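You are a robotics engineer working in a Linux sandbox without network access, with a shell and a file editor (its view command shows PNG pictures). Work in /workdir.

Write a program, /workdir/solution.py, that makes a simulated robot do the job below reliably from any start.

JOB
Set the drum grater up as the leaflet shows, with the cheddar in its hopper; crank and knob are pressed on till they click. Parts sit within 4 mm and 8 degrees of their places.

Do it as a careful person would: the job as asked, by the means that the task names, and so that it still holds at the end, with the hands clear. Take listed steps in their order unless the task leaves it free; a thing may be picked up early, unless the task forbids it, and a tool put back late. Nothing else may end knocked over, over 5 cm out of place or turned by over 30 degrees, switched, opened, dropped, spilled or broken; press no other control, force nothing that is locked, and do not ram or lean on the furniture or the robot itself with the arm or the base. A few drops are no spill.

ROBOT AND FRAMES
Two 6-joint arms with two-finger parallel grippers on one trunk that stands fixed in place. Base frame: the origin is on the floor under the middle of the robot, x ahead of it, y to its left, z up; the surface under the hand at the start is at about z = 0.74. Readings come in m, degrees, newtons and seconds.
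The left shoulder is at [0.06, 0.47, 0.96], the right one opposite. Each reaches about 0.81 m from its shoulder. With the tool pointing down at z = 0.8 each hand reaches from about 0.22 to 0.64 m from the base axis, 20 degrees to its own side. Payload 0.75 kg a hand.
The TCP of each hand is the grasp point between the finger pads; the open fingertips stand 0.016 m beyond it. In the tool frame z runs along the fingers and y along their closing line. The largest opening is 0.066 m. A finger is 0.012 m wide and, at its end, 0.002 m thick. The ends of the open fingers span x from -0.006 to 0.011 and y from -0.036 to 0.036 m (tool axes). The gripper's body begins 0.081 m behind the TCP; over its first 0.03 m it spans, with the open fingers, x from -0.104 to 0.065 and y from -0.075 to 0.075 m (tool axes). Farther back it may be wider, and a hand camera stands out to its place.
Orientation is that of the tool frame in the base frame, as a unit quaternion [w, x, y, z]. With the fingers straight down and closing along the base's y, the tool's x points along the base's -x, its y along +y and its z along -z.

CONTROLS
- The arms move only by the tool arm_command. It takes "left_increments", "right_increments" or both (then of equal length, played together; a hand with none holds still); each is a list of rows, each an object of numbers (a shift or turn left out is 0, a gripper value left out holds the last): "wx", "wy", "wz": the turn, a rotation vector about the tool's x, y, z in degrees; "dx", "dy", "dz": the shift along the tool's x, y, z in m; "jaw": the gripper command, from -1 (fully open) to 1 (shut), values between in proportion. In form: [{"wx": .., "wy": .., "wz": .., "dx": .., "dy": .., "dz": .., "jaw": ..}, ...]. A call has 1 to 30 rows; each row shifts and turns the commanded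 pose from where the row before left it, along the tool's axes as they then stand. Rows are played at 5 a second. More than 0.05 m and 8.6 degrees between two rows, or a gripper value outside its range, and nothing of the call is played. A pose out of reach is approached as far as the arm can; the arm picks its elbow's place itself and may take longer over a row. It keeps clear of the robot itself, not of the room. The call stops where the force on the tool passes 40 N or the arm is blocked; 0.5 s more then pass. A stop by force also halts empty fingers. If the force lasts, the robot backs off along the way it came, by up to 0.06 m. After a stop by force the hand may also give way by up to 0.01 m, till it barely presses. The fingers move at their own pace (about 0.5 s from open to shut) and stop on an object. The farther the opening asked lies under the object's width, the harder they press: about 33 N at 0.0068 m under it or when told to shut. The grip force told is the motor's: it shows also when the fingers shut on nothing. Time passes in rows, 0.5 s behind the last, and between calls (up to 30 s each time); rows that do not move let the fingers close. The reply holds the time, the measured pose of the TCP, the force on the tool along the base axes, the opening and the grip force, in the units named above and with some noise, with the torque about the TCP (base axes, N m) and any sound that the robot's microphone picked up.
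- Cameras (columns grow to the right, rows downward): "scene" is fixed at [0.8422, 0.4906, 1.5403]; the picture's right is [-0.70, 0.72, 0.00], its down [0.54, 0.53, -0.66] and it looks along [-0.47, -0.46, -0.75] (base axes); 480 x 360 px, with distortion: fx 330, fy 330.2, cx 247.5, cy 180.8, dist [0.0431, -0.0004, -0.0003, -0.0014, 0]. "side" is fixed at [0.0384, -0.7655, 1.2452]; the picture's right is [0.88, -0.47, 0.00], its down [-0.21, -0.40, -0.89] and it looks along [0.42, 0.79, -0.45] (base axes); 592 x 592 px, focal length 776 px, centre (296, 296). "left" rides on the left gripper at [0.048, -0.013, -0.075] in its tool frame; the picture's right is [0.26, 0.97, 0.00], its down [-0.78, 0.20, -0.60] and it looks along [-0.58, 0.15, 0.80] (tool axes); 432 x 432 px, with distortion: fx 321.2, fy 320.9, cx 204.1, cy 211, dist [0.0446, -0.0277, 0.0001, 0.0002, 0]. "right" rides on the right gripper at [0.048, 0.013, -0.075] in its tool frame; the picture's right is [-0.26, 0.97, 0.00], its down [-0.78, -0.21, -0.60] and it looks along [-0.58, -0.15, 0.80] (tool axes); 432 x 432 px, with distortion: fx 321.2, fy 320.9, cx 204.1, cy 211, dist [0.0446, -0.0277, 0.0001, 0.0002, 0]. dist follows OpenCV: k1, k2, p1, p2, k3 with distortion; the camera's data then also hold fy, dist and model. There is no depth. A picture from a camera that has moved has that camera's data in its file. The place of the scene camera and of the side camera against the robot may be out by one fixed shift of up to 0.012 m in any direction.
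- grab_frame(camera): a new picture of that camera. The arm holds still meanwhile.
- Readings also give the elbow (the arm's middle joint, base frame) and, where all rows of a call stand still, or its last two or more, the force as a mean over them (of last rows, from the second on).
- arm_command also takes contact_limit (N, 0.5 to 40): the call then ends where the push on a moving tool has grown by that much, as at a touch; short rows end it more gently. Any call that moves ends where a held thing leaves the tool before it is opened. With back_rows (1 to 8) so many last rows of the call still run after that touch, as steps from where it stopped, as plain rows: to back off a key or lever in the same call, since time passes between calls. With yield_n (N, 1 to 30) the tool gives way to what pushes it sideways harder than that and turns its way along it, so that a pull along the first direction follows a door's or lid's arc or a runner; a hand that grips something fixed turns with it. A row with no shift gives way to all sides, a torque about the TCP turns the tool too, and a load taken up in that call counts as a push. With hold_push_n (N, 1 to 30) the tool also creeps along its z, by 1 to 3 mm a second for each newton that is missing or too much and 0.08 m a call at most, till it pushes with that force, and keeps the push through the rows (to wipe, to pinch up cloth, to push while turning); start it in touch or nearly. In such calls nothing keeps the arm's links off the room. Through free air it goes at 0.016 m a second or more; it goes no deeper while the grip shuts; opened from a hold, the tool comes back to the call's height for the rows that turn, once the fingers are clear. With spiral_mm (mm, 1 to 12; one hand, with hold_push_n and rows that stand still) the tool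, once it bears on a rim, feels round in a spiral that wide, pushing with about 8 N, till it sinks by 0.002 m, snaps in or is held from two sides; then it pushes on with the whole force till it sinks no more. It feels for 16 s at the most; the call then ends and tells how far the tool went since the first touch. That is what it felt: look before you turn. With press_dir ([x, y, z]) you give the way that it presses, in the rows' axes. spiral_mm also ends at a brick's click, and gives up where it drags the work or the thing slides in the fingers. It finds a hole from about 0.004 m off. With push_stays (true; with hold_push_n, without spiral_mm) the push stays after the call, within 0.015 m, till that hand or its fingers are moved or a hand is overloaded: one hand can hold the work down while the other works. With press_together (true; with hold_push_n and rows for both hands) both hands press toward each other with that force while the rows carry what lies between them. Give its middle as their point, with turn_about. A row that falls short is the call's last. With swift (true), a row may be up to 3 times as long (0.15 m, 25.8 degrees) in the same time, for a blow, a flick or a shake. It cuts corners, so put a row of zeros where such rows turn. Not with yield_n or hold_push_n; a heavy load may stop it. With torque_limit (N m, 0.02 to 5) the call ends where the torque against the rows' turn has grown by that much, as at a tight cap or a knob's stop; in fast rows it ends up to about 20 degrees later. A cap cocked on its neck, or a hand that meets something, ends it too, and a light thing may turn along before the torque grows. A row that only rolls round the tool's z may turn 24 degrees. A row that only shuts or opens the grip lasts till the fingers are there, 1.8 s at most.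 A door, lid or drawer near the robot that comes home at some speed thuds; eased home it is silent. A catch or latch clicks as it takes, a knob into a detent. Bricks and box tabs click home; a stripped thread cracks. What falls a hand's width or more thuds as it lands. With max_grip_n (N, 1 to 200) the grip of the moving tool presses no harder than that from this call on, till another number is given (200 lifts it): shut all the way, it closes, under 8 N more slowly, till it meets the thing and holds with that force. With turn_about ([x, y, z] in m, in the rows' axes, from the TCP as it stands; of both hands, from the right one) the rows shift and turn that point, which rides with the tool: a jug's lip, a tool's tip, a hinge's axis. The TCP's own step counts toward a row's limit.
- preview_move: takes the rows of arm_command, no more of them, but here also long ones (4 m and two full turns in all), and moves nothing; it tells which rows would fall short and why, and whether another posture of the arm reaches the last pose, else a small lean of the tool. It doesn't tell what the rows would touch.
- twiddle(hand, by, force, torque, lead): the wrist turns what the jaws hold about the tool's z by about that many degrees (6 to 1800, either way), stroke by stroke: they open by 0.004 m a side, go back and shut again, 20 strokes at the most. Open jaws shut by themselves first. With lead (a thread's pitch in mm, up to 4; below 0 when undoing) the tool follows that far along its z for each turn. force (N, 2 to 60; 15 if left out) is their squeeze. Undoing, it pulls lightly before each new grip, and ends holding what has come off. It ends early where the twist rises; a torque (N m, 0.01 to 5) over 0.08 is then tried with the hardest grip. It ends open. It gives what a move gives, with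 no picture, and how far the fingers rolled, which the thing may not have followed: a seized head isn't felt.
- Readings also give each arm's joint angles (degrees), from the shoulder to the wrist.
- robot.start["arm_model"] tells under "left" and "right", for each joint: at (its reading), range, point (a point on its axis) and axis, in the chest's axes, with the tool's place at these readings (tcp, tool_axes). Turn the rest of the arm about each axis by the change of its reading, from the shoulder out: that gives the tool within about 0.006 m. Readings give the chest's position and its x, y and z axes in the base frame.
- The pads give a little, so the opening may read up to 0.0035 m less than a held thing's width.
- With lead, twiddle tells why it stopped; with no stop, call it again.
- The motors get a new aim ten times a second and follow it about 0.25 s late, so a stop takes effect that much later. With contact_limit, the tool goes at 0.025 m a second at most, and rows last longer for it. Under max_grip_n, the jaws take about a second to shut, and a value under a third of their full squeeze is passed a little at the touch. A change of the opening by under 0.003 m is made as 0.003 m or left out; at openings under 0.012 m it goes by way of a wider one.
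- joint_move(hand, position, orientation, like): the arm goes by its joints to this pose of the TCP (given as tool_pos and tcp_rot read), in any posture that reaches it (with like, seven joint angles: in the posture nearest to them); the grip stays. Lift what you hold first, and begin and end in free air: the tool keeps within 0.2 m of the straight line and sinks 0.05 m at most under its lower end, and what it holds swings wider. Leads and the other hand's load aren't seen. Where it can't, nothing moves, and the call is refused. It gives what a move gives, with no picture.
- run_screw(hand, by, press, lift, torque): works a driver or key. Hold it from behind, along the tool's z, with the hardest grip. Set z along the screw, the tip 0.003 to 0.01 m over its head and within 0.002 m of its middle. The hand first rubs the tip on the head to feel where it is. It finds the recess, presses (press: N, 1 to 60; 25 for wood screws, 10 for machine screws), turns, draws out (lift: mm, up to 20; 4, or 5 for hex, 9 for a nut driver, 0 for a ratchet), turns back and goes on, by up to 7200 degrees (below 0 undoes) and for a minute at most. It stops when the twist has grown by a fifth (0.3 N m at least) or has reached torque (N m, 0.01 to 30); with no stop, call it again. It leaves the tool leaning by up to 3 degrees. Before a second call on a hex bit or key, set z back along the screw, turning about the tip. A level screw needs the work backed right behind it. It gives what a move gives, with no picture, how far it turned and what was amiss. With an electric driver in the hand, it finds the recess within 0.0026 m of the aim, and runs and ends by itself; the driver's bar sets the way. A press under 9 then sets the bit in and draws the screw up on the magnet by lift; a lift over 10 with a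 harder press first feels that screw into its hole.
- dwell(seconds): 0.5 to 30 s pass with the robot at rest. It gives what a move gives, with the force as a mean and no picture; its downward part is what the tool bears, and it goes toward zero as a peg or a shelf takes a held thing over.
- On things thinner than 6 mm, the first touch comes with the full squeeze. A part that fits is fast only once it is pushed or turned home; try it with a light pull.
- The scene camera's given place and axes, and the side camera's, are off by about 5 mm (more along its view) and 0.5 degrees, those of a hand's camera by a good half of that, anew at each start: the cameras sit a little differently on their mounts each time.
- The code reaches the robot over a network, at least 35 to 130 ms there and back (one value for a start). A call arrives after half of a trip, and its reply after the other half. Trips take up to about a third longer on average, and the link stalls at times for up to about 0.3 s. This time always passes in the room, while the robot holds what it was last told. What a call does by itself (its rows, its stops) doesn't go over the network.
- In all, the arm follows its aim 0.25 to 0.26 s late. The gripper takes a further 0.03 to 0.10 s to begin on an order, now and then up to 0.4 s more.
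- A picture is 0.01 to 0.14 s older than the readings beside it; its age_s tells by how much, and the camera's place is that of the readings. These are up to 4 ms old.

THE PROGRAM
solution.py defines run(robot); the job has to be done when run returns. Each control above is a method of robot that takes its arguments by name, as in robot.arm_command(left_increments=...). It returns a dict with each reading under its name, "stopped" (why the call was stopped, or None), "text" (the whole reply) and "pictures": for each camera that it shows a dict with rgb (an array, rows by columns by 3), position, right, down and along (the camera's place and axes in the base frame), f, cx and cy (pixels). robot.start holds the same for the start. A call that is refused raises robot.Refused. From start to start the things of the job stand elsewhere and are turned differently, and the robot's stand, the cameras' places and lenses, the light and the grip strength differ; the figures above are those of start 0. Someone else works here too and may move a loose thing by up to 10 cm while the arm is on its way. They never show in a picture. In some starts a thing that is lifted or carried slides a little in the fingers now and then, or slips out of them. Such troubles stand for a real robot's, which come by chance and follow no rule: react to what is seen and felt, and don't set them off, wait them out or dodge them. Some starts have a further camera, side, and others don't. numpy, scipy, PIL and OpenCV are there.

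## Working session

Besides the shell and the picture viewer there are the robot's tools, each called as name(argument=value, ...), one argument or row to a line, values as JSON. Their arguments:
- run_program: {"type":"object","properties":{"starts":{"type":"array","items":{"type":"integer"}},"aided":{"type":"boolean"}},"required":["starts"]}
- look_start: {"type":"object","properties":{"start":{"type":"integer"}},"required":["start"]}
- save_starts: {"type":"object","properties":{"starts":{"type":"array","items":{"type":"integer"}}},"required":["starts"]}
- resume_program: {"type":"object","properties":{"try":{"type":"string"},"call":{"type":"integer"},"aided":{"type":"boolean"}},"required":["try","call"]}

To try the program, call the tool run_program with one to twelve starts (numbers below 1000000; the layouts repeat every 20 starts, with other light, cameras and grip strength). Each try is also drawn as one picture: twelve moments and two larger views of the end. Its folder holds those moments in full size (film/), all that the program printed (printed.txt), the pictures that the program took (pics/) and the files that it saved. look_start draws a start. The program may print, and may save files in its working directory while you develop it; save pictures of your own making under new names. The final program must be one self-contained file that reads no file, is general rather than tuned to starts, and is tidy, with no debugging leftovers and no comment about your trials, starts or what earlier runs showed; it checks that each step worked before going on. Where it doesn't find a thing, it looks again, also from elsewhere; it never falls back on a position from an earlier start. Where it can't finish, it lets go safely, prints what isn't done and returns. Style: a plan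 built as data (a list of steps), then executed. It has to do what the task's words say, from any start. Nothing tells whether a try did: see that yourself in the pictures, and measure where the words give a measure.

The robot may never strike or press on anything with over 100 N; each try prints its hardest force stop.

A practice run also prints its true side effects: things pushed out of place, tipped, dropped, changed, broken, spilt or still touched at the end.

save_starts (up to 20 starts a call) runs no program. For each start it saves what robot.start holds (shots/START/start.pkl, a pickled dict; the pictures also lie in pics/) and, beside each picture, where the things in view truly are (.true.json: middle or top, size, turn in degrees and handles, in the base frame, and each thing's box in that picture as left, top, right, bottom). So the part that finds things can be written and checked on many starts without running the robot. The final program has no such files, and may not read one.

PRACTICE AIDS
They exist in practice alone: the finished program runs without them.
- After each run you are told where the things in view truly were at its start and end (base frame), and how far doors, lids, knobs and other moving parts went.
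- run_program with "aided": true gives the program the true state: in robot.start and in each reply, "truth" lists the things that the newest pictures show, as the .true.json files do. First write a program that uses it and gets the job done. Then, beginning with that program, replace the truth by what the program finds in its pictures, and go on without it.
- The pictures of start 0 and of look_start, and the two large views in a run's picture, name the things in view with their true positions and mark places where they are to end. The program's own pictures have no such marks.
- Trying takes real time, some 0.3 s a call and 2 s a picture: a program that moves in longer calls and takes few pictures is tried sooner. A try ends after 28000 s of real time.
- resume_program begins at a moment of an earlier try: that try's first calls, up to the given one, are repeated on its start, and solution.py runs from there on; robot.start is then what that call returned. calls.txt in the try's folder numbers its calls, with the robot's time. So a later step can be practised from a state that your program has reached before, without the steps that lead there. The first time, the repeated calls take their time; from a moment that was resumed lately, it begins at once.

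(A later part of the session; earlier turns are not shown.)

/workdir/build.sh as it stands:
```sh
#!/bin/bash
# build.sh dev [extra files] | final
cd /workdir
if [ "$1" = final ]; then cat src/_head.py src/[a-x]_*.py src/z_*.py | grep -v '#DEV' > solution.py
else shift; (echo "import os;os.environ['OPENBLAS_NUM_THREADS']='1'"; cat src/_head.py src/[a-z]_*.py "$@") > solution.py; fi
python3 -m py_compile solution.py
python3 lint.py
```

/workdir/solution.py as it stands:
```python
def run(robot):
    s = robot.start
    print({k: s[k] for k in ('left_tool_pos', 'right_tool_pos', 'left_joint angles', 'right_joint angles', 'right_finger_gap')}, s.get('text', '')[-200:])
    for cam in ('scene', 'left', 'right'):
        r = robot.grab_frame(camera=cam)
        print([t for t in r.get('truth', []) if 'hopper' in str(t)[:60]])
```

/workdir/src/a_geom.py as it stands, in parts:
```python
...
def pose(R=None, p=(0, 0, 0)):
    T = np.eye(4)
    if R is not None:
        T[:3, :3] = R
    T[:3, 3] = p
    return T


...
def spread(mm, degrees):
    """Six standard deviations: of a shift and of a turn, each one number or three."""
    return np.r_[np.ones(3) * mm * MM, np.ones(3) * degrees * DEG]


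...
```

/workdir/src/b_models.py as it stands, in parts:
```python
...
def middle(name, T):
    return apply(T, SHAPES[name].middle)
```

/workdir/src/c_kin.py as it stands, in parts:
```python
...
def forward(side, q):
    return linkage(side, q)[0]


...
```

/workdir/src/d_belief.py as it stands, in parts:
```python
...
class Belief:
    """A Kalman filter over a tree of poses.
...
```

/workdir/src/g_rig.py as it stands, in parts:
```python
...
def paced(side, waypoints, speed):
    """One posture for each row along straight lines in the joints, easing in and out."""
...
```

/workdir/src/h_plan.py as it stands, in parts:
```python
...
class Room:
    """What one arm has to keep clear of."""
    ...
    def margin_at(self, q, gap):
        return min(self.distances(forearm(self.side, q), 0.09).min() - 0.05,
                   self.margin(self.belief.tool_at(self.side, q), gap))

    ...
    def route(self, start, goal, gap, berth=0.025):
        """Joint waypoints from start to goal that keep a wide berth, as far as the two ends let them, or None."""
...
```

View /workdir/runs/034_start106/film.png

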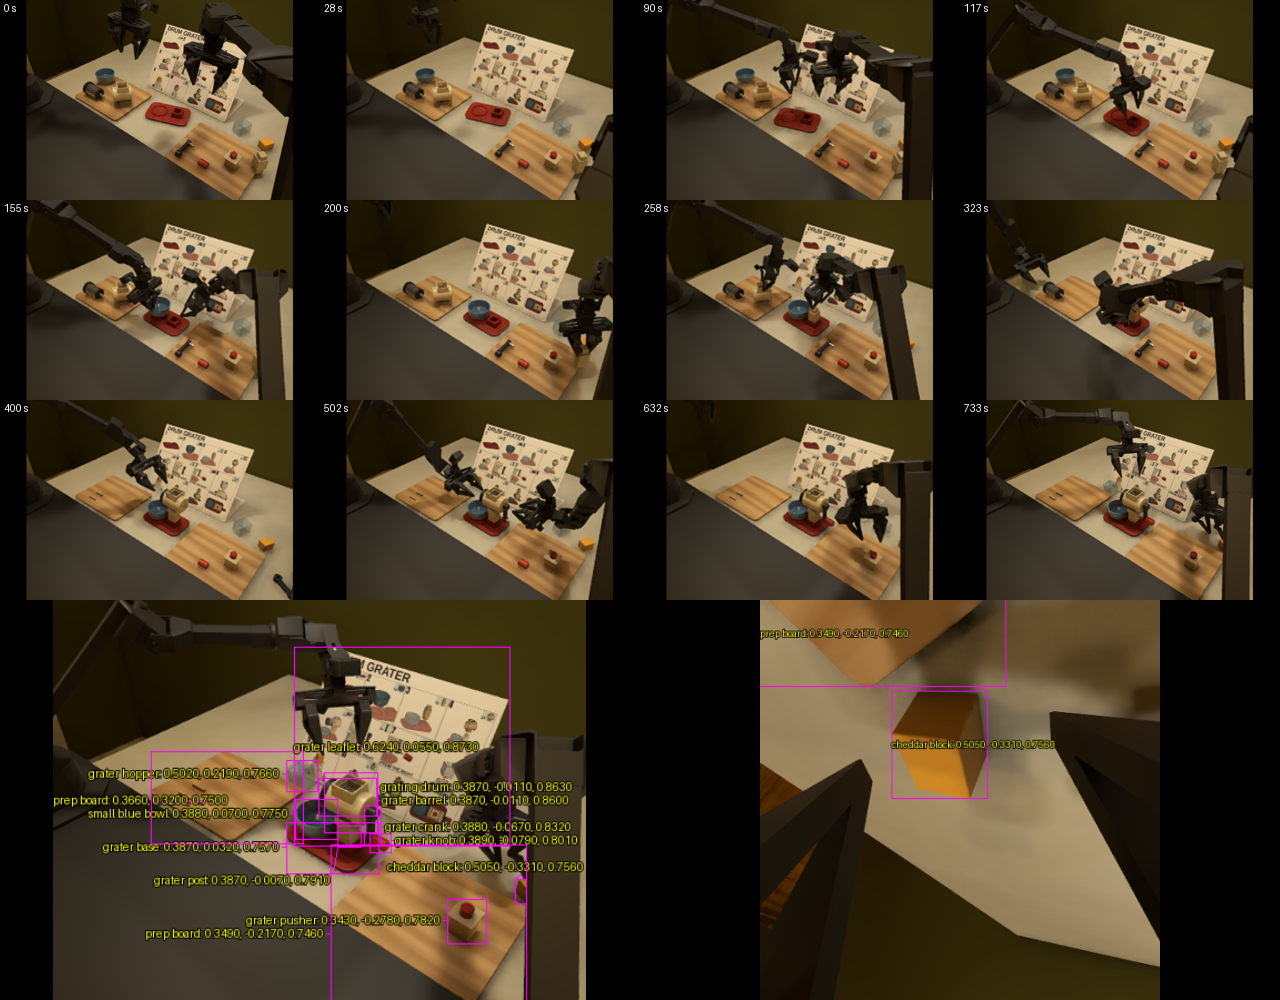

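```bash
cd /workdir && ./build.sh final && cat src/b_models.py src/c_kin.py | head -150 && cat > t40.py <<'EOF'
import numpy as np, solution as S
from solution import *
np.set_printoptions(precision=1, suppress=True, linewidth=170)
b = Belief()
qa = np.radians([82.3, 51.0, 86.9, -104.9, 92.1, 134.2]); qb = np.radians([34.5, 43.3, 79.7, -29.0, 72.2, 65.6])
ql = np.radians([37.2, 43.3, 53.2, 39.7, 85.2, -89.9])
b.stances = {'left': Stance(ql, 0.066, None), 'right': Stance(qa, 0.063, None)}
b.add('base', pose(rot(2, -91), (0.387, 0.032, 0.74)), spread(1, 1))
for n in ('bowl', 'post', 'barrel', 'drum', 'crank', 'knob', 'hopper'):
    b.add(n, SEATS[n].pose, spread(1, 1), SEATS[n].on)
    print(n, middle(n, b.pose(n)) * 1000)
room = Room(b, 'right')
print(forward('right', qa)[:3] * (1, 1, 1, 1000))
for q in np.linspace(qa, qb, 12):
    print(np.degrees(q), forward('right', q)[:3, 3] * 1000, round(room.margin_at(q, OPEN) * 1000, 1))
for k in range(5):
    path = room.route(qa, qb, OPEN)
    print('path', np.degrees(path) if path else None)
    if path:
        qs = paced('right', [qa, *path], 0.16)
        print(len(qs), np.array([room.margin_at(q, OPEN) * 1000 for q in qs]))
EOF
python3 t40.py
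```

```text
# ---------------------------------------------------------------- the things

TABLE_TOP, BOARD_TOP = 0.74, 0.752
BORE = dict(at=(0, 50), axis=0)
BOARD = Shape(plate(WOOD, 270.3, 230.3, 12, 2, 11.2), spacing=8)
SHAPES = {
    'left board': BOARD,
    'right board': BOARD,
    'leaflet': Shape(wedge(PAPER, (-96, -94, -211, 211, 4), (54, 56, -211, 211, 266)), spacing=12),
    'base': Shape(plate(RED, 179.5, 111.5, 25, 3, 11),
                  disc(RED, 69, 11, 15.5, (-38, 0)), disc(None, 63.5, 11, 15.5, (-38, 0)),
                  block(RED, 41, 41, 11, 34.2, (40, 0)), block(None, 29.4, 29.4, 11, 34.2, (40, 0)), spacing=3.5),
    'bowl': Shape(disc(BLUE, 59, 0, 3.6), disc(BLUE, 59, 3.6, 8.7, grow=16, soft=True),
                  disc(BLUE, 75, 8.7, 17.4, grow=10, soft=True), disc(BLUE, 85, 17.4, 46, grow=7),
                  disc(None, 58, 6, 17.4, grow=20, soft=True), disc(None, 78, 17.4, 46, grow=7.5),
                  disc(None, 82, 36, 60), spacing=3.5, lathed=True),
    'post': Shape(block(CREAM, 26, 26, 0, 22), block(CREAM, 32, 32, 22, 62), block(CREAM, 22, 22, 62, 76.5),
                  block(CREAM, 22, 22, 76.5, 78, grow=-3)),
    'barrel': Shape(disc(CREAM, 60, -35, -24, **BORE), disc(CREAM, 60, -24, 24, **BORE),
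                    disc(CREAM, 60, 24, 41.7, **BORE), disc(CREAM, 60, 41.7, 43, grow=-2.6, **BORE),
                    block(CREAM, 48, 48, 68, 92), block(CREAM, 38, 38, 0, 17), block(CREAM, 31, 24, 17, 26),
                    disc(None, 54.5, -35, 37, **BORE), disc(None, 13, 37, 43, **BORE),
                    block(None, 43.5, 43.5, 82, 92), block(None, 37, 37, 50, 82), block(None, 25, 25, 0, 16.5)),
    'drum': Shape(disc(BLACK, 58, 0, 14), disc(STEEL, 50, 14, 77), disc(BLACK, 50, 77, 79),
                  disc(BLACK, 50, 79, 82, grow=-6), disc(STEEL, 11.4, 82, 94), block(STEEL, 8, 8, 94, 107),
                  disc(None, 44, 0, 75), disc(None, 43, -20, 70), lathed=True),
    'shaft': Shape(disc(STEEL, 11.4, 90, 94), block(STEEL, 8, 8, 94, 104.6),
                   block(STEEL, 8, 8, 104.6, 106.6, grow=-2.5), spacing=1),
    'crank': Shape(disc(BLACK, 24, 0, 16, (-31, 0)), disc(BLACK, 24, 0, 10, (31, 0)), block(BLACK, 62, 14.9, 0, 9.5),
                   disc(STEEL, 8, 10, 28.8, (31, 0)), block(None, 8.5, 8.5, 0, 16, (-31, 0)),
                   block(None, 10.6, 10.6, 0, 2, (-31, 0), grow=-2.1), spacing=2),
    'knob': Shape(disc(RED, 24, 0, 30), disc(RED, 24, 30, 33, grow=-6), disc(None, 10.7, 0, 21),
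                  spacing=1.5, lathed=True),
    'hopper': Shape(block(GLASS, 41.5, 41.5, 0, 10), block(GLASS, 46, 46, 10, 52),
                    block(None, 36, 36, 0, 52), block(None, 35, 35, -20, 72)),
    'cheddar': Shape(block(ORANGE, 31.6, 31.6, 0.2, 41.8)),
    'pusher': Shape(block(CREAM, 34, 34, 0, 40), block(CREAM, 44, 44, 40, 44), disc(RED, 22, 44, 58),
                    disc(RED, 22, 58, 60, grow=-4)),
}
BOARDS = ('left board', 'right board')
ROUND = ('bowl', 'knob')
SQUARE = ('post', 'drum', 'hopper', 'cheddar', 'pusher')

# The ways in which a loose thing rests on a level surface, the usual one first.
UPRIGHT, LYING, UPTURNED = np.eye(3), rot(0, 90), rot(0, 180)
RESTS = {
    'bowl': [UPRIGHT],
    'cheddar': [UPRIGHT, LYING],
    'drum': [LYING, UPRIGHT],
    'crank': [LYING, UPRIGHT, rot(0, -90)],
    'barrel': [UPRIGHT, rot(1, 90), rot(1, -90), UPTURNED, LYING, rot(0, -90)],
    'pusher': [UPRIGHT, rot(0, 83)],
    'knob': [LYING, UPRIGHT, UPTURNED],
    'post': [UPRIGHT, LYING, UPTURNED],
    'hopper': [UPRIGHT, LYING, UPTURNED],
}


def twins(name, step=30):
    """The turns that leave a part looking and fitting the same."""
    angles = range(0, 360, step if name in ROUND else 90 if name in SQUARE else 360)
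    turns = [pose(rot(2, a)) for a in angles]
    if name == 'cheddar':
        turns += [T @ about(SHAPES[name].middle, UPTURNED) for T in turns]
    return turns


def offset(name, A, B):
    """How far, and by what angle, two poses of a part differ, its symmetries apart."""
    centre = shift(*SHAPES[name].middle)
    return min((apart(A @ twin @ centre, B @ centre) for twin in twins(name, 1)), key=lambda pair: pair[1])


def middle(name, T):
    return apply(T, SHAPES[name].middle)


# ---------------------------------------------------------------- the arms' geometry

SIDES = {'left': -1, 'right': 1}
OTHER = {'left': 'right', 'right': 'left'}
SHOULDER = {side: np.array([0.06, -0.47 * sign, 0.96]) for side, sign in SIDES.items()}
UPPER_ARM, FOREARM, HAND = np.array([0.05955, 0, 0.3]), 0.3, 0.1997
LIMITS = np.radians([[-170, 170], [-100, 66], [25, 174], [-170, 170], [8, 122], [-170, 170]])
MOUNT = {'left': nudged(np.eye(4), np.array([0.0482, -0.0128, -0.0737, -0.5441, -0.4191, 1.2643])),
         'right': nudged(np.eye(4), np.array([0.0482, 0.0128, -0.0737, -0.4481, -0.5829, 1.7591]))}
FINGER = Shape(wedge(BLACK, (-14.2, 16, 3.1, 16.4, -20), (-1.5, 8.4, -0.25, 1.15, 16.5)), spacing=1.5)
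FINGER_HULL = Shape(wedge(BLACK, (-25, 23, 4.8, 29.5, -50), (-2, 9, -0.7, 1.6, 17.1)),
                    wedge(BLACK, (-28, 34, 1, 36, -80), (-24, 31, 1, 33, -43)), spacing=6)


def hinge(axis, angle):
    c, s = np.cos(angle), np.sin(angle)
    return np.array([[c, -s, 0], [s, c, 0], [0, 0, 1]] if axis == 2 else [[c, 0, s], [0, 1, 0], [-s, 0, c]])


def linkage(side, q):
    """The tool's pose, the joints' axes and a point on each axis."""
    sign, shoulder = SIDES[side], SHOULDER[side]
    waist = hinge(2, sign * q[0])
    forearm = waist @ hinge(1, q[1] + q[2]) @ hinge(2, sign * q[3])
    tool = forearm @ hinge(1, q[4]) @ hinge(2, sign * q[5])
    elbow = shoulder + waist @ hinge(1, q[1]) @ UPPER_ARM
    wrist = elbow + forearm[:, 2] * FOREARM
    axes = np.array([sign * Z, waist[:, 1], waist[:, 1], sign * forearm[:, 2], forearm[:, 1], sign * tool[:, 2]])
    return pose(tool, wrist + tool[:, 2] * HAND), axes, np.array([shoulder, shoulder, elbow, wrist, wrist, wrist])


def forward(side, q):
    return linkage(side, q)[0]


def jacobian(side, q, point):
    """How a point that rides with the tool shifts, and the tool turns, with each joint."""
    _, axes, origins = linkage(side, q)
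    return np.vstack([np.cross(axes, point - origins).T, axes.T])


def inverse(side, T):
    """The joint angles, elbow up, for a tool pose or a stack of them; NaN where a pose is out of reach."""
    sign, upper, crook = SIDES[side], np.linalg.norm(UPPER_ARM), np.arctan2(UPPER_ARM[0], UPPER_ARM[2])
    x, y, z = np.moveaxis(T[..., :3, 3] - T[..., :3, 2] * HAND - SHOULDER[side], -1, 0)
    cosine = np.clip((x * x + y * y + z * z - upper ** 2 - FOREARM ** 2) / (2 * upper * FOREARM), -1, 1)
    bend, waist = np.arccos(cosine), np.arctan2(y, x)
    lift = np.arctan2(np.hypot(x, y), z) - np.arctan2(FOREARM * np.sin(bend), upper + FOREARM * cosine)
    u, v, w = np.moveaxis(T[..., :3, :3], (-2, -1), (0, 1))
    u, v = u * np.cos(waist) + v * np.sin(waist), v * np.cos(waist) - u * np.sin(waist)
    u, w = u * np.cos(lift + bend) - w * np.sin(lift + bend), w * np.cos(lift + bend) + u * np.sin(lift + bend)
    q = np.stack([sign * waist, lift - crook, bend + crook, sign * np.arctan2(v[2], u[2]),
                  np.arctan2(np.hypot(u[2], v[2]), w[2]), sign * np.arctan2(w[1], -w[0])], -1)
    return np.where(allowed(q)[..., None], q, np.nan)


def allowed(q):
    return np.all((q > LIMITS[:, 0]) & (q < LIMITS[:, 1]), -1)


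def fingers(tool, gap):
    """The frames of the two fingers; the second is mirrored."""
    return [tool @ pose(np.diag([1.0, way, 1.0]), (0, way * gap / 2, 0)) for way in (1, -1)]


bowl [387.7  70.  775. ]
post [386.3  -8.  791. ]
barrel [386.2 -12.  860. ]
drum [386.2 -12.5 864. ]
crank [385.3 -67.4 833. ]
knob [385.1 -79.5 802. ]
hopper [386.3  -8.  922. ]
[[  0.2  -0.    1.  318.8]
 [ -0.1   1.    0.    4.5]
 [ -1.   -0.1   0.2 919.8]]
[  82.3   51.    86.9 -104.9   92.1  134.2] [318.8   4.5 919.8] -26.9
[ 78.   50.3  86.2 -98.   90.3 128. ] [356.6 -27.5 907.9] -2.6
[ 73.6  49.6  85.6 -91.1  88.5 121.7] [388.3 -61.1 895.2] -2.7
[ 69.3  48.9  84.9 -84.2  86.7 115.5] [414. -95. 882.] -6.6
[ 64.9  48.2  84.3 -77.3  84.9 109.3] [ 434.2 -128.2  868.6] -8.5
[ 60.6  47.5  83.6 -70.4  83.1 103. ] [ 449.6 -159.5  855.5] -8.4
[ 56.2  46.8  83.  -63.5  81.2  96.8] [ 460.9 -188.3  842.9] -18.4
[ 51.9  46.1  82.3 -56.6  79.4  90.5] [ 469.2 -214.   831.3] -2.6
[ 47.5  45.4  81.7 -49.7  77.6  84.3] [ 475.5 -236.3  821. ] 5.1
[ 43.2  44.7  81.  -42.8  75.8  78.1] [ 480.9 -255.3  812.3] 34.0
[ 38.8  44.   80.4 -35.9  74.   71.8] [ 486.2 -271.3  805.7] 32.4
[ 34.5  43.3  79.7 -29.   72.2  65.6] [ 492.4 -284.7  801.4] 29.8
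path [[ 55.9  24.5  82.5 -67.   76.1 103.6]
 [ 34.5  43.3  79.7 -29.   72.2  65.6]]
19 [-14.8   1.4  -1.9  -2.4  -2.1   5.4   9.7  31.7  34.   34.   34.   34.   34.   34.   34.   34.   34.   34.   29.8]
path [[ 62.7  27.6  88.3 -74.   82.5 109.5]
 [ 57.3  30.1  79.5 -63.   83.5  94.5]
 [ 34.5  43.3  79.7 -29.   72.2  65.6]]
19 [-15.5  -0.4  -2.2  -2.4  -2.4   2.8  20.9  34.   34.   34.   34.   21.5  34.   34.   34.   34.   34.   34.   29.8]
path [[ 74.6  33.   86.  -99.6  97.2 134.6]
 [ 52.8  29.1  79.8 -79.7  87.   91.6]
 [ 34.5  43.3  79.7 -29.   72.2  65.6]]
25 [-15.7   6.6  19.6  34.   34.   34.   34.   33.4  32.   28.2  25.7  26.8  28.   34.   34.   34.   34.   34.   34.   34.   34.   34.   34.   34.   29.8]
path [[ 48.9  15.   94.6 -84.9  75.3 107.9]
 [ 34.5  43.3  79.7 -29.   72.2  65.6]]
25 [-15.7   4.1  -2.4  -1.8  -0.9   5.8  16.2  33.9  34.   34.   34.   34.   34.   34.   34.   34.   34.   34.   34.   34.   34.   34.   34.   34.   29.8]
path [[  82.9   41.    84.7 -104.7   89.4  122.3]
 [  58.7   30.2   75.7  -61.1   76.1  107.4]
 [  34.5   43.3   79.7  -29.    72.2   65.6]]
22 [-16.5   5.6  27.1  27.5  34.   34.   30.5  14.9   1.4   8.   15.9  14.4  17.2  27.4  34.   34.   34.   34.   34.   34.   34.   29.8]
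```

```bash
cd /workdir && cat >> t40.py <<'EOF'
alln = ['base', 'bowl', 'post', 'barrel', 'drum', 'crank', 'knob', 'hopper', 'stand', 'table', 'left']
print(alln)
for q in np.linspace(qa, qb, 12):
    print(np.array([Room(b, 'right', set(alln) - {n}).margin_at(q, OPEN) * 1000 for n in alln]))
EOF
python3 t40.py | tail -13; cat src/i_grasp.py
```

```text
['base', 'bowl', 'post', 'barrel', 'drum', 'crank', 'knob', 'hopper', 'stand', 'table', 'left']
[ 34.   34.   34.   17.8  27.2  34.   34.   25.6 -26.9  34.   34. ]
[34.  34.  34.  -2.6  7.9 33.2 34.  -2.2  3.1 34.  34. ]
[34.  34.  23.  -2.7 -1.5 17.4 34.  -1.  34.  34.  34. ]
[34.  34.  10.8 -6.1 -6.6 -0.7 12.3 -6.3 34.  34.  34. ]
[34.  34.   0.2 -7.7 -7.2 -8.5  0.9 -7.1 34.  34.  34. ]
[34.  34.   9.  -8.4 -7.2 -4.6  4.9 -2.7 34.  34.  34. ]
[ 34.   34.   25.4 -18.4   0.3  -7.6   6.3 -17.4  34.   34.   34. ]
[34.  34.  34.  -2.6  2.4  7.5  8.4  1.9 34.  34.  34. ]
[34.  34.  34.   5.1 16.8 17.7 34.  23.8 34.  34.  34. ]
[34. 34. 34. 34. 34. 34. 34. 34. 34. 34. 34.]
[34.  34.  34.  34.  34.  34.  34.  34.  34.  32.4 34. ]
[34.  34.  34.  34.  34.  34.  34.  34.  34.  29.8 34. ]
# ---------------------------------------------------------------- grips and seats

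Pinch = namedtuple('Pinch', 'at axis width cost seats', defaults=(0, True))
Grasp = namedtuple('Grasp', 'tool width cost seats')
Move = namedtuple('Move', 'side grasp start end final')
Seat = namedtuple('Seat', 'on pose out depth play nose left', defaults=((0, 0, 0), 0))
BACK_OFF, HOVER, LIFT = 0.045, 0.016, 0.03
EASY_REACH = [(0.34, 0.3), (0.34, -0.3), (0.42, 0.5), (0.42, -0.5)]

# Where the fingertips may close on a part (mm in its own frame), along which line, and whether it can be seated so.
PINCHES = {
    'base': [Pinch((40, 0, 21), X, 41), Pinch((40, 0, 21), Y, 41)],
    'bowl': [Pinch((42.8, 0, 33), rot(1, 7) @ X, 3.5)],
    'post': [Pinch((0, 0, 45), X, 32), Pinch((0, 0, 70), X, 22, 1.5), Pinch((0, 0, 10), X, 26, 1.5, False)],
    'barrel': [Pinch((0, 0, 80), Y, 48), Pinch((0, 0, 87), X, 48, 1.5), Pinch((0, 0, 9), X, 38, 1),
               Pinch((0, 0, 9), Y, 38, 1), Pinch((4, 0, 50), Y, 60, 2)],
    'drum': [Pinch((0, 0, 7), X, 58), Pinch((0, 0, 40), X, 50, 0.3, False), Pinch((25.5, 0, 9), X, 7, 2, False)],
    'crank': [Pinch((-31, 0, 9.5), Y, 24), Pinch((0, 0, 5), Z, 10, 0, False), Pinch((31, 0, 19), X, 8, 0, False)],
    'knob': [Pinch((0, 0, 19), X, 24), Pinch((0, 0, 16.5), Z, 33, 1.5, False)],
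    'hopper': [Pinch((0, 0, 31), X, 46), Pinch((0, 0, 44), X, 46, 1), Pinch((20.5, 0, 42), X, 5, 2, False),
               Pinch((0, 0, 15), X, 46, 1, False), Pinch((20.5, 0, 15), X, 5, 2, False)],
    'cheddar': [Pinch((0, 0, 33), X, 31.6), Pinch((0, 0, 21), X, 31.6), Pinch((0, 0, 21), Z, 41.6, 1, False)],
    'pusher': [Pinch((0, 0, 52), X, 22, 0.3), Pinch((0, 0, 26), X, 34), Pinch((0, 0, 39), X, 44)],
}

# A part's place on the one below it, the way out of it in the part's own frame, how deep it goes in from the
# first touch, its play when seated, the point of it that has to find the way in, and how much of the way is left
# when the hand lets go.
SEATS = {
    'bowl': Seat('base', shift(-0.038, 0, 0.012), Z, 0.004, spread((1.2, 1.2, 0.2), (0.2, 0.2, 30))),
    'post': Seat('base', shift(0.040, 0, 0.012), Z, 0.022, spread((1.2, 1.2, 0.2), (0.2, 0.2, 3))),
    'barrel': Seat('post', shift(0, 0, 0.062), Z, 0.016, spread((1, 1, 0.2), (0.2, 0.2, 3))),
    'drum': Seat('barrel', pose(rot(1, 90), (-0.049, 0, 0.050)), -Z, 0.068, spread((0.3, 0.3, 1), (0.3, 0.3, 4)),
                 (0, 0, 0.082)),
    'crank': Seat('drum', shift(0.031, 0, 0.094), Z, 0.013, spread(0.3, 0.5), (-0.031, 0, 0), 0.003),
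    'knob': Seat('crank', shift(0.031, 0, 0.010), Z, 0.020, spread(0.3, (0.5, 0.5, 30)), left=0.004),
    'hopper': Seat('barrel', shift(0, 0, 0.082), Z, 0.010, spread((0.6, 0.6, 0.2), (0.2, 0.2, 1.5))),
    'cheddar': Seat('hopper', shift(0, 0, -0.008), Z, 0.060, spread((1.2, 1.2, 0.5), 2), left=0.038),
    'pusher': Seat('hopper', shift(0, 0, 0.034), Z, 0.018, spread((0.7, 0.7, 0.5), 2), left=0.005),
}
SHAFT_HOLE = (0.021, (0, 0, 0.107))
DRUM_SAG = 1.3 * MM


def opening(width):
    return min(width + 0.016, OPEN)


def tools_round(pinch, ways=(1, -1), step=10):
    across = np.cross(pinch.axis, X if pinch.axis[1] else Y)
    return [frame(np.array(pinch.at) * MM, across, way * pinch.axis) @ pose(hinge(1, angle * DEG)) @ shift(*-TIP)
            for way, angle in product(ways, range(0, 360, step))]


def tightness(margin, needed=1.5 * MM):
    return np.inf if margin < needed else (max(9 * MM - margin, 0) / (6 * MM)) ** 2


@lru_cache
def grasps(name):
    """The tool poses, in a part's frame, in which the fingers can come to close on it."""
    found = []
    for pinch in PINCHES[name]:
        mirrored = name in (*SQUARE, 'knob') and pinch.axis is X and not pinch.at[0]
        for tool in tools_round(pinch, (1,) if mirrored else (1, -1)):
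            jaws = fingers(np.eye(4), opening(pinch.width * MM))
            hand = np.vstack([BODY_CLOUD] + [apply(T, JAW_CLOUD) for T in jaws])
            coming = np.vstack([apply(tool @ shift(0, 0, -back), hand) for back in (0, 0.01, 0.02, 0.03)])
            closed = np.vstack([apply(inv(T), body_cloud(SHAPES[name])) for T in fingers(tool, pinch.width * MM)])
            if SHAPES[name].distance(coming).min() > 2.5 * MM and JAW.distance(closed).min() > -1.5 * MM:
                found.append(Grasp(tool, pinch.width * MM, pinch.cost, pinch.seats))
    return found


def handiest(belief, name, options, sides, without=()):
    """The hand and the grasp, of those given, that best suit a thing where it is."""
    best = (np.inf,)
    for side in sides:
        room = Room(belief, side, (name, *without))
        for grasp in options:
            tools = np.array([belief.pose(name) @ grasp.tool @ shift(0, 0, -back) for back in (0, 0.02, BACK_OFF)])
            cost = strain(belief.joints_for(side, tools)).max() + grasp.cost
            if cost < best[0]:
                cost += tightness(min(room.margin(T, opening(grasp.width)) for T in tools))
                best = min(best, (cost, side, grasp), key=lambda option: option[0])
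    if best[0] == np.inf:
        raise Trouble(f'there is no way to get at the {name}')
    say('handiest', name, best[:2], (belief.pose(name) @ best[2].tool)[:3, 2])  #DEV
    return best[1:]


def layovers(belief, name):
    """Poses at free spots in which a part may be put down on its way."""
    radius, area = SHAPES[name].radius, TABLE_GRID[::3, ::3].reshape(-1, 2)
    room = Room(belief, 'left', (name, 'right', 'table', *BOARDS))
    free = np.min([room.distances(np.c_[area, np.full(len(area), 0.77)], 0.15) - 0.035,
                   beyond_slab('base', belief.pose('base'), area) - 0.04,
                   np.linalg.norm(area - belief.cradle, axis=1) - 0.04,
                   np.linalg.norm(area - workplace(belief)[:2, 3], axis=1) - 0.125]
                  + [np.abs(beyond_slab(board, belief.pose(board), area)) - 0.005 for board in BOARDS], 0) > radius
    area = area[free & belief.over_table(area, radius + 0.03)]
    wishes = [middle(name, belief.pose(name))[:2], *EASY_REACH]
    spots = {tuple(area[np.linalg.norm(area - wish, axis=1).argmin()]) for wish in wishes if len(area)}
    poses = []
    for spot, rest in product(spots, RESTS[name]):
        for yaw in range(0, 360 // len(twins(name)) * (1 + (name == 'cheddar')) if rest is UPRIGHT else 360, 30):
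            T = pose(rot(2, yaw) @ rest)
            height = floor_under(belief, np.array([spot]))[0] - apply(T, SHAPES[name].corners)[:, 2].min()
            poses.append(moved(T, np.r_[spot - middle(name, T)[:2], height]))
    return poses


def workplace(belief):
    """Where the base is best worked on: between the boards and near the robot, turned as in the leaflet."""
    room = np.min([beyond_slab(board, belief.pose(board), TABLE_AREA) for board in BOARDS], 0)
    cost = (np.linalg.norm(TABLE_AREA - (0.385, 0.03), axis=1) + 5 * np.maximum(0.11 - room, 0)
            + ~belief.over_table(TABLE_AREA, 0.09))
    return on_table(*TABLE_AREA[cost.argmin()], -np.pi / 2)


def seat_pose(belief, name):
    return belief.pose(SEATS[name].on) @ SEATS[name].pose


def way_out(belief, name, T):
    """The shift that takes a part clear of a place: straight out of its seat if it sticks in that, else upward."""
    seat = SEATS[name]
    if seat.on in belief:
        home = seat_pose(belief, name)
        out, off = home[:3, :3] @ seat.out, middle(name, T) - middle(name, home)
        if np.linalg.norm(np.cross(off, out)) < 0.012 and -0.01 < off @ out < seat.depth + 5 * MM:
            return out * (seat.depth + HOVER - off @ out)
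    return LIFT * Z


def plan_move(belief, name, goals, held=None):
    """The first of the moves that bring a part most easily to one of its goals, or with none to a free spot.

    The places are joined by the grasps that suit both; a grasp is checked in full only once it is chosen.
    """
    holder, options, turns = belief.carrier(name), list(grasps(name)), np.array(twins(name, 15))
    if holder:
        options.insert(0, Grasp(inv(belief.value[name]), belief.stances[holder].gap, 0, held.seats))
    places = np.array([belief.pose(name), *goals, *layovers(belief, name)])
    is_goal = (np.arange(len(places)) > 0) & (np.arange(len(places)) <= (len(goals) or np.inf))
    lifts = np.array([way_out(belief, name, T) for T in places])
    shunned = [grasp.cost / 2 + 1.5 + belief.missed.count((name, grasp.width)) for grasp in options]
    tools = places[:, None, None] @ turns[:, None] @ np.array([grasp.tool for grasp in options])
    lowest = (tools[..., 2, :3] @ BODY.corners.T).min(-1) + tools[..., 2, 3]
    costs = np.stack([np.max([strain(belief.joints_for(side, T)) for T in
                              (tools, tools @ shift(0, 0, -BACK_OFF), moved(tools, lifts[:, None, None]))], 0)
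                      + np.where(lowest < TABLE_TOP + 8 * MM, np.inf, shunned) for side in SIDES], 2)
    costs[1:len(goals) + 1, ..., [not grasp.seats for grasp in options]] = np.inf
    checked = np.zeros(costs.shape, bool)
    if holder:
        costs[0], checked[0] = np.inf, True
        costs[0, 0, list(SIDES).index(holder), 0] = 0
    rooms = [Room(belief, side, (name, OTHER[side])) for side in SIDES]

    def links_of(place):
        return (best[place] + best).reshape(len(best), -1).min(1)

    best = costs.min(1)
    links = np.array([links_of(place) for place in range(len(places))])
    for _ in range(1500):
        chain, legs = cheapest(links, np.flatnonzero(is_goal)), []
        if not chain:
            break
        for a, b in zip(chain, chain[1:]):
            hand, k = np.unravel_index((best[a] + best[b]).argmin(), best.shape[1:])
            legs += [(place, costs[place, :, hand, k].argmin(), hand, k) for place in (a, b)]
        if all(checked[leg] for leg in legs):
            (_, first, hand, k), (place, second, _, _) = legs[:2]
            say('plan', name, chain, list(SIDES)[hand], [round(costs[leg], 2) for leg in legs], 'tool', tools[0, first, k, :3, 2], tools[place, second, k, :3, 2], options[k].width)  #DEV
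            return Move(list(SIDES)[hand], options[k], turns[first], places[place] @ turns[second], is_goal[place])
        for leg in {leg for leg in legs if not checked[leg]}:
            place, turn, hand, k = leg
            T, gap = tools[place, turn, k], opening(options[k].width)
            margin = min(rooms[hand].margin(T, options[k].width),
                         *(rooms[hand].margin(U, gap) for U in (T, T @ shift(0, 0, -0.02), moved(T, lifts[place]))))
            costs[leg] += tightness(margin, -MM) if holder and k == 0 else tightness(margin)
            checked[leg], best[place] = True, costs[place].min(0)
            links[place] = links[:, place] = links_of(place)
    raise Trouble(f'there is no way to handle the {name}')
```

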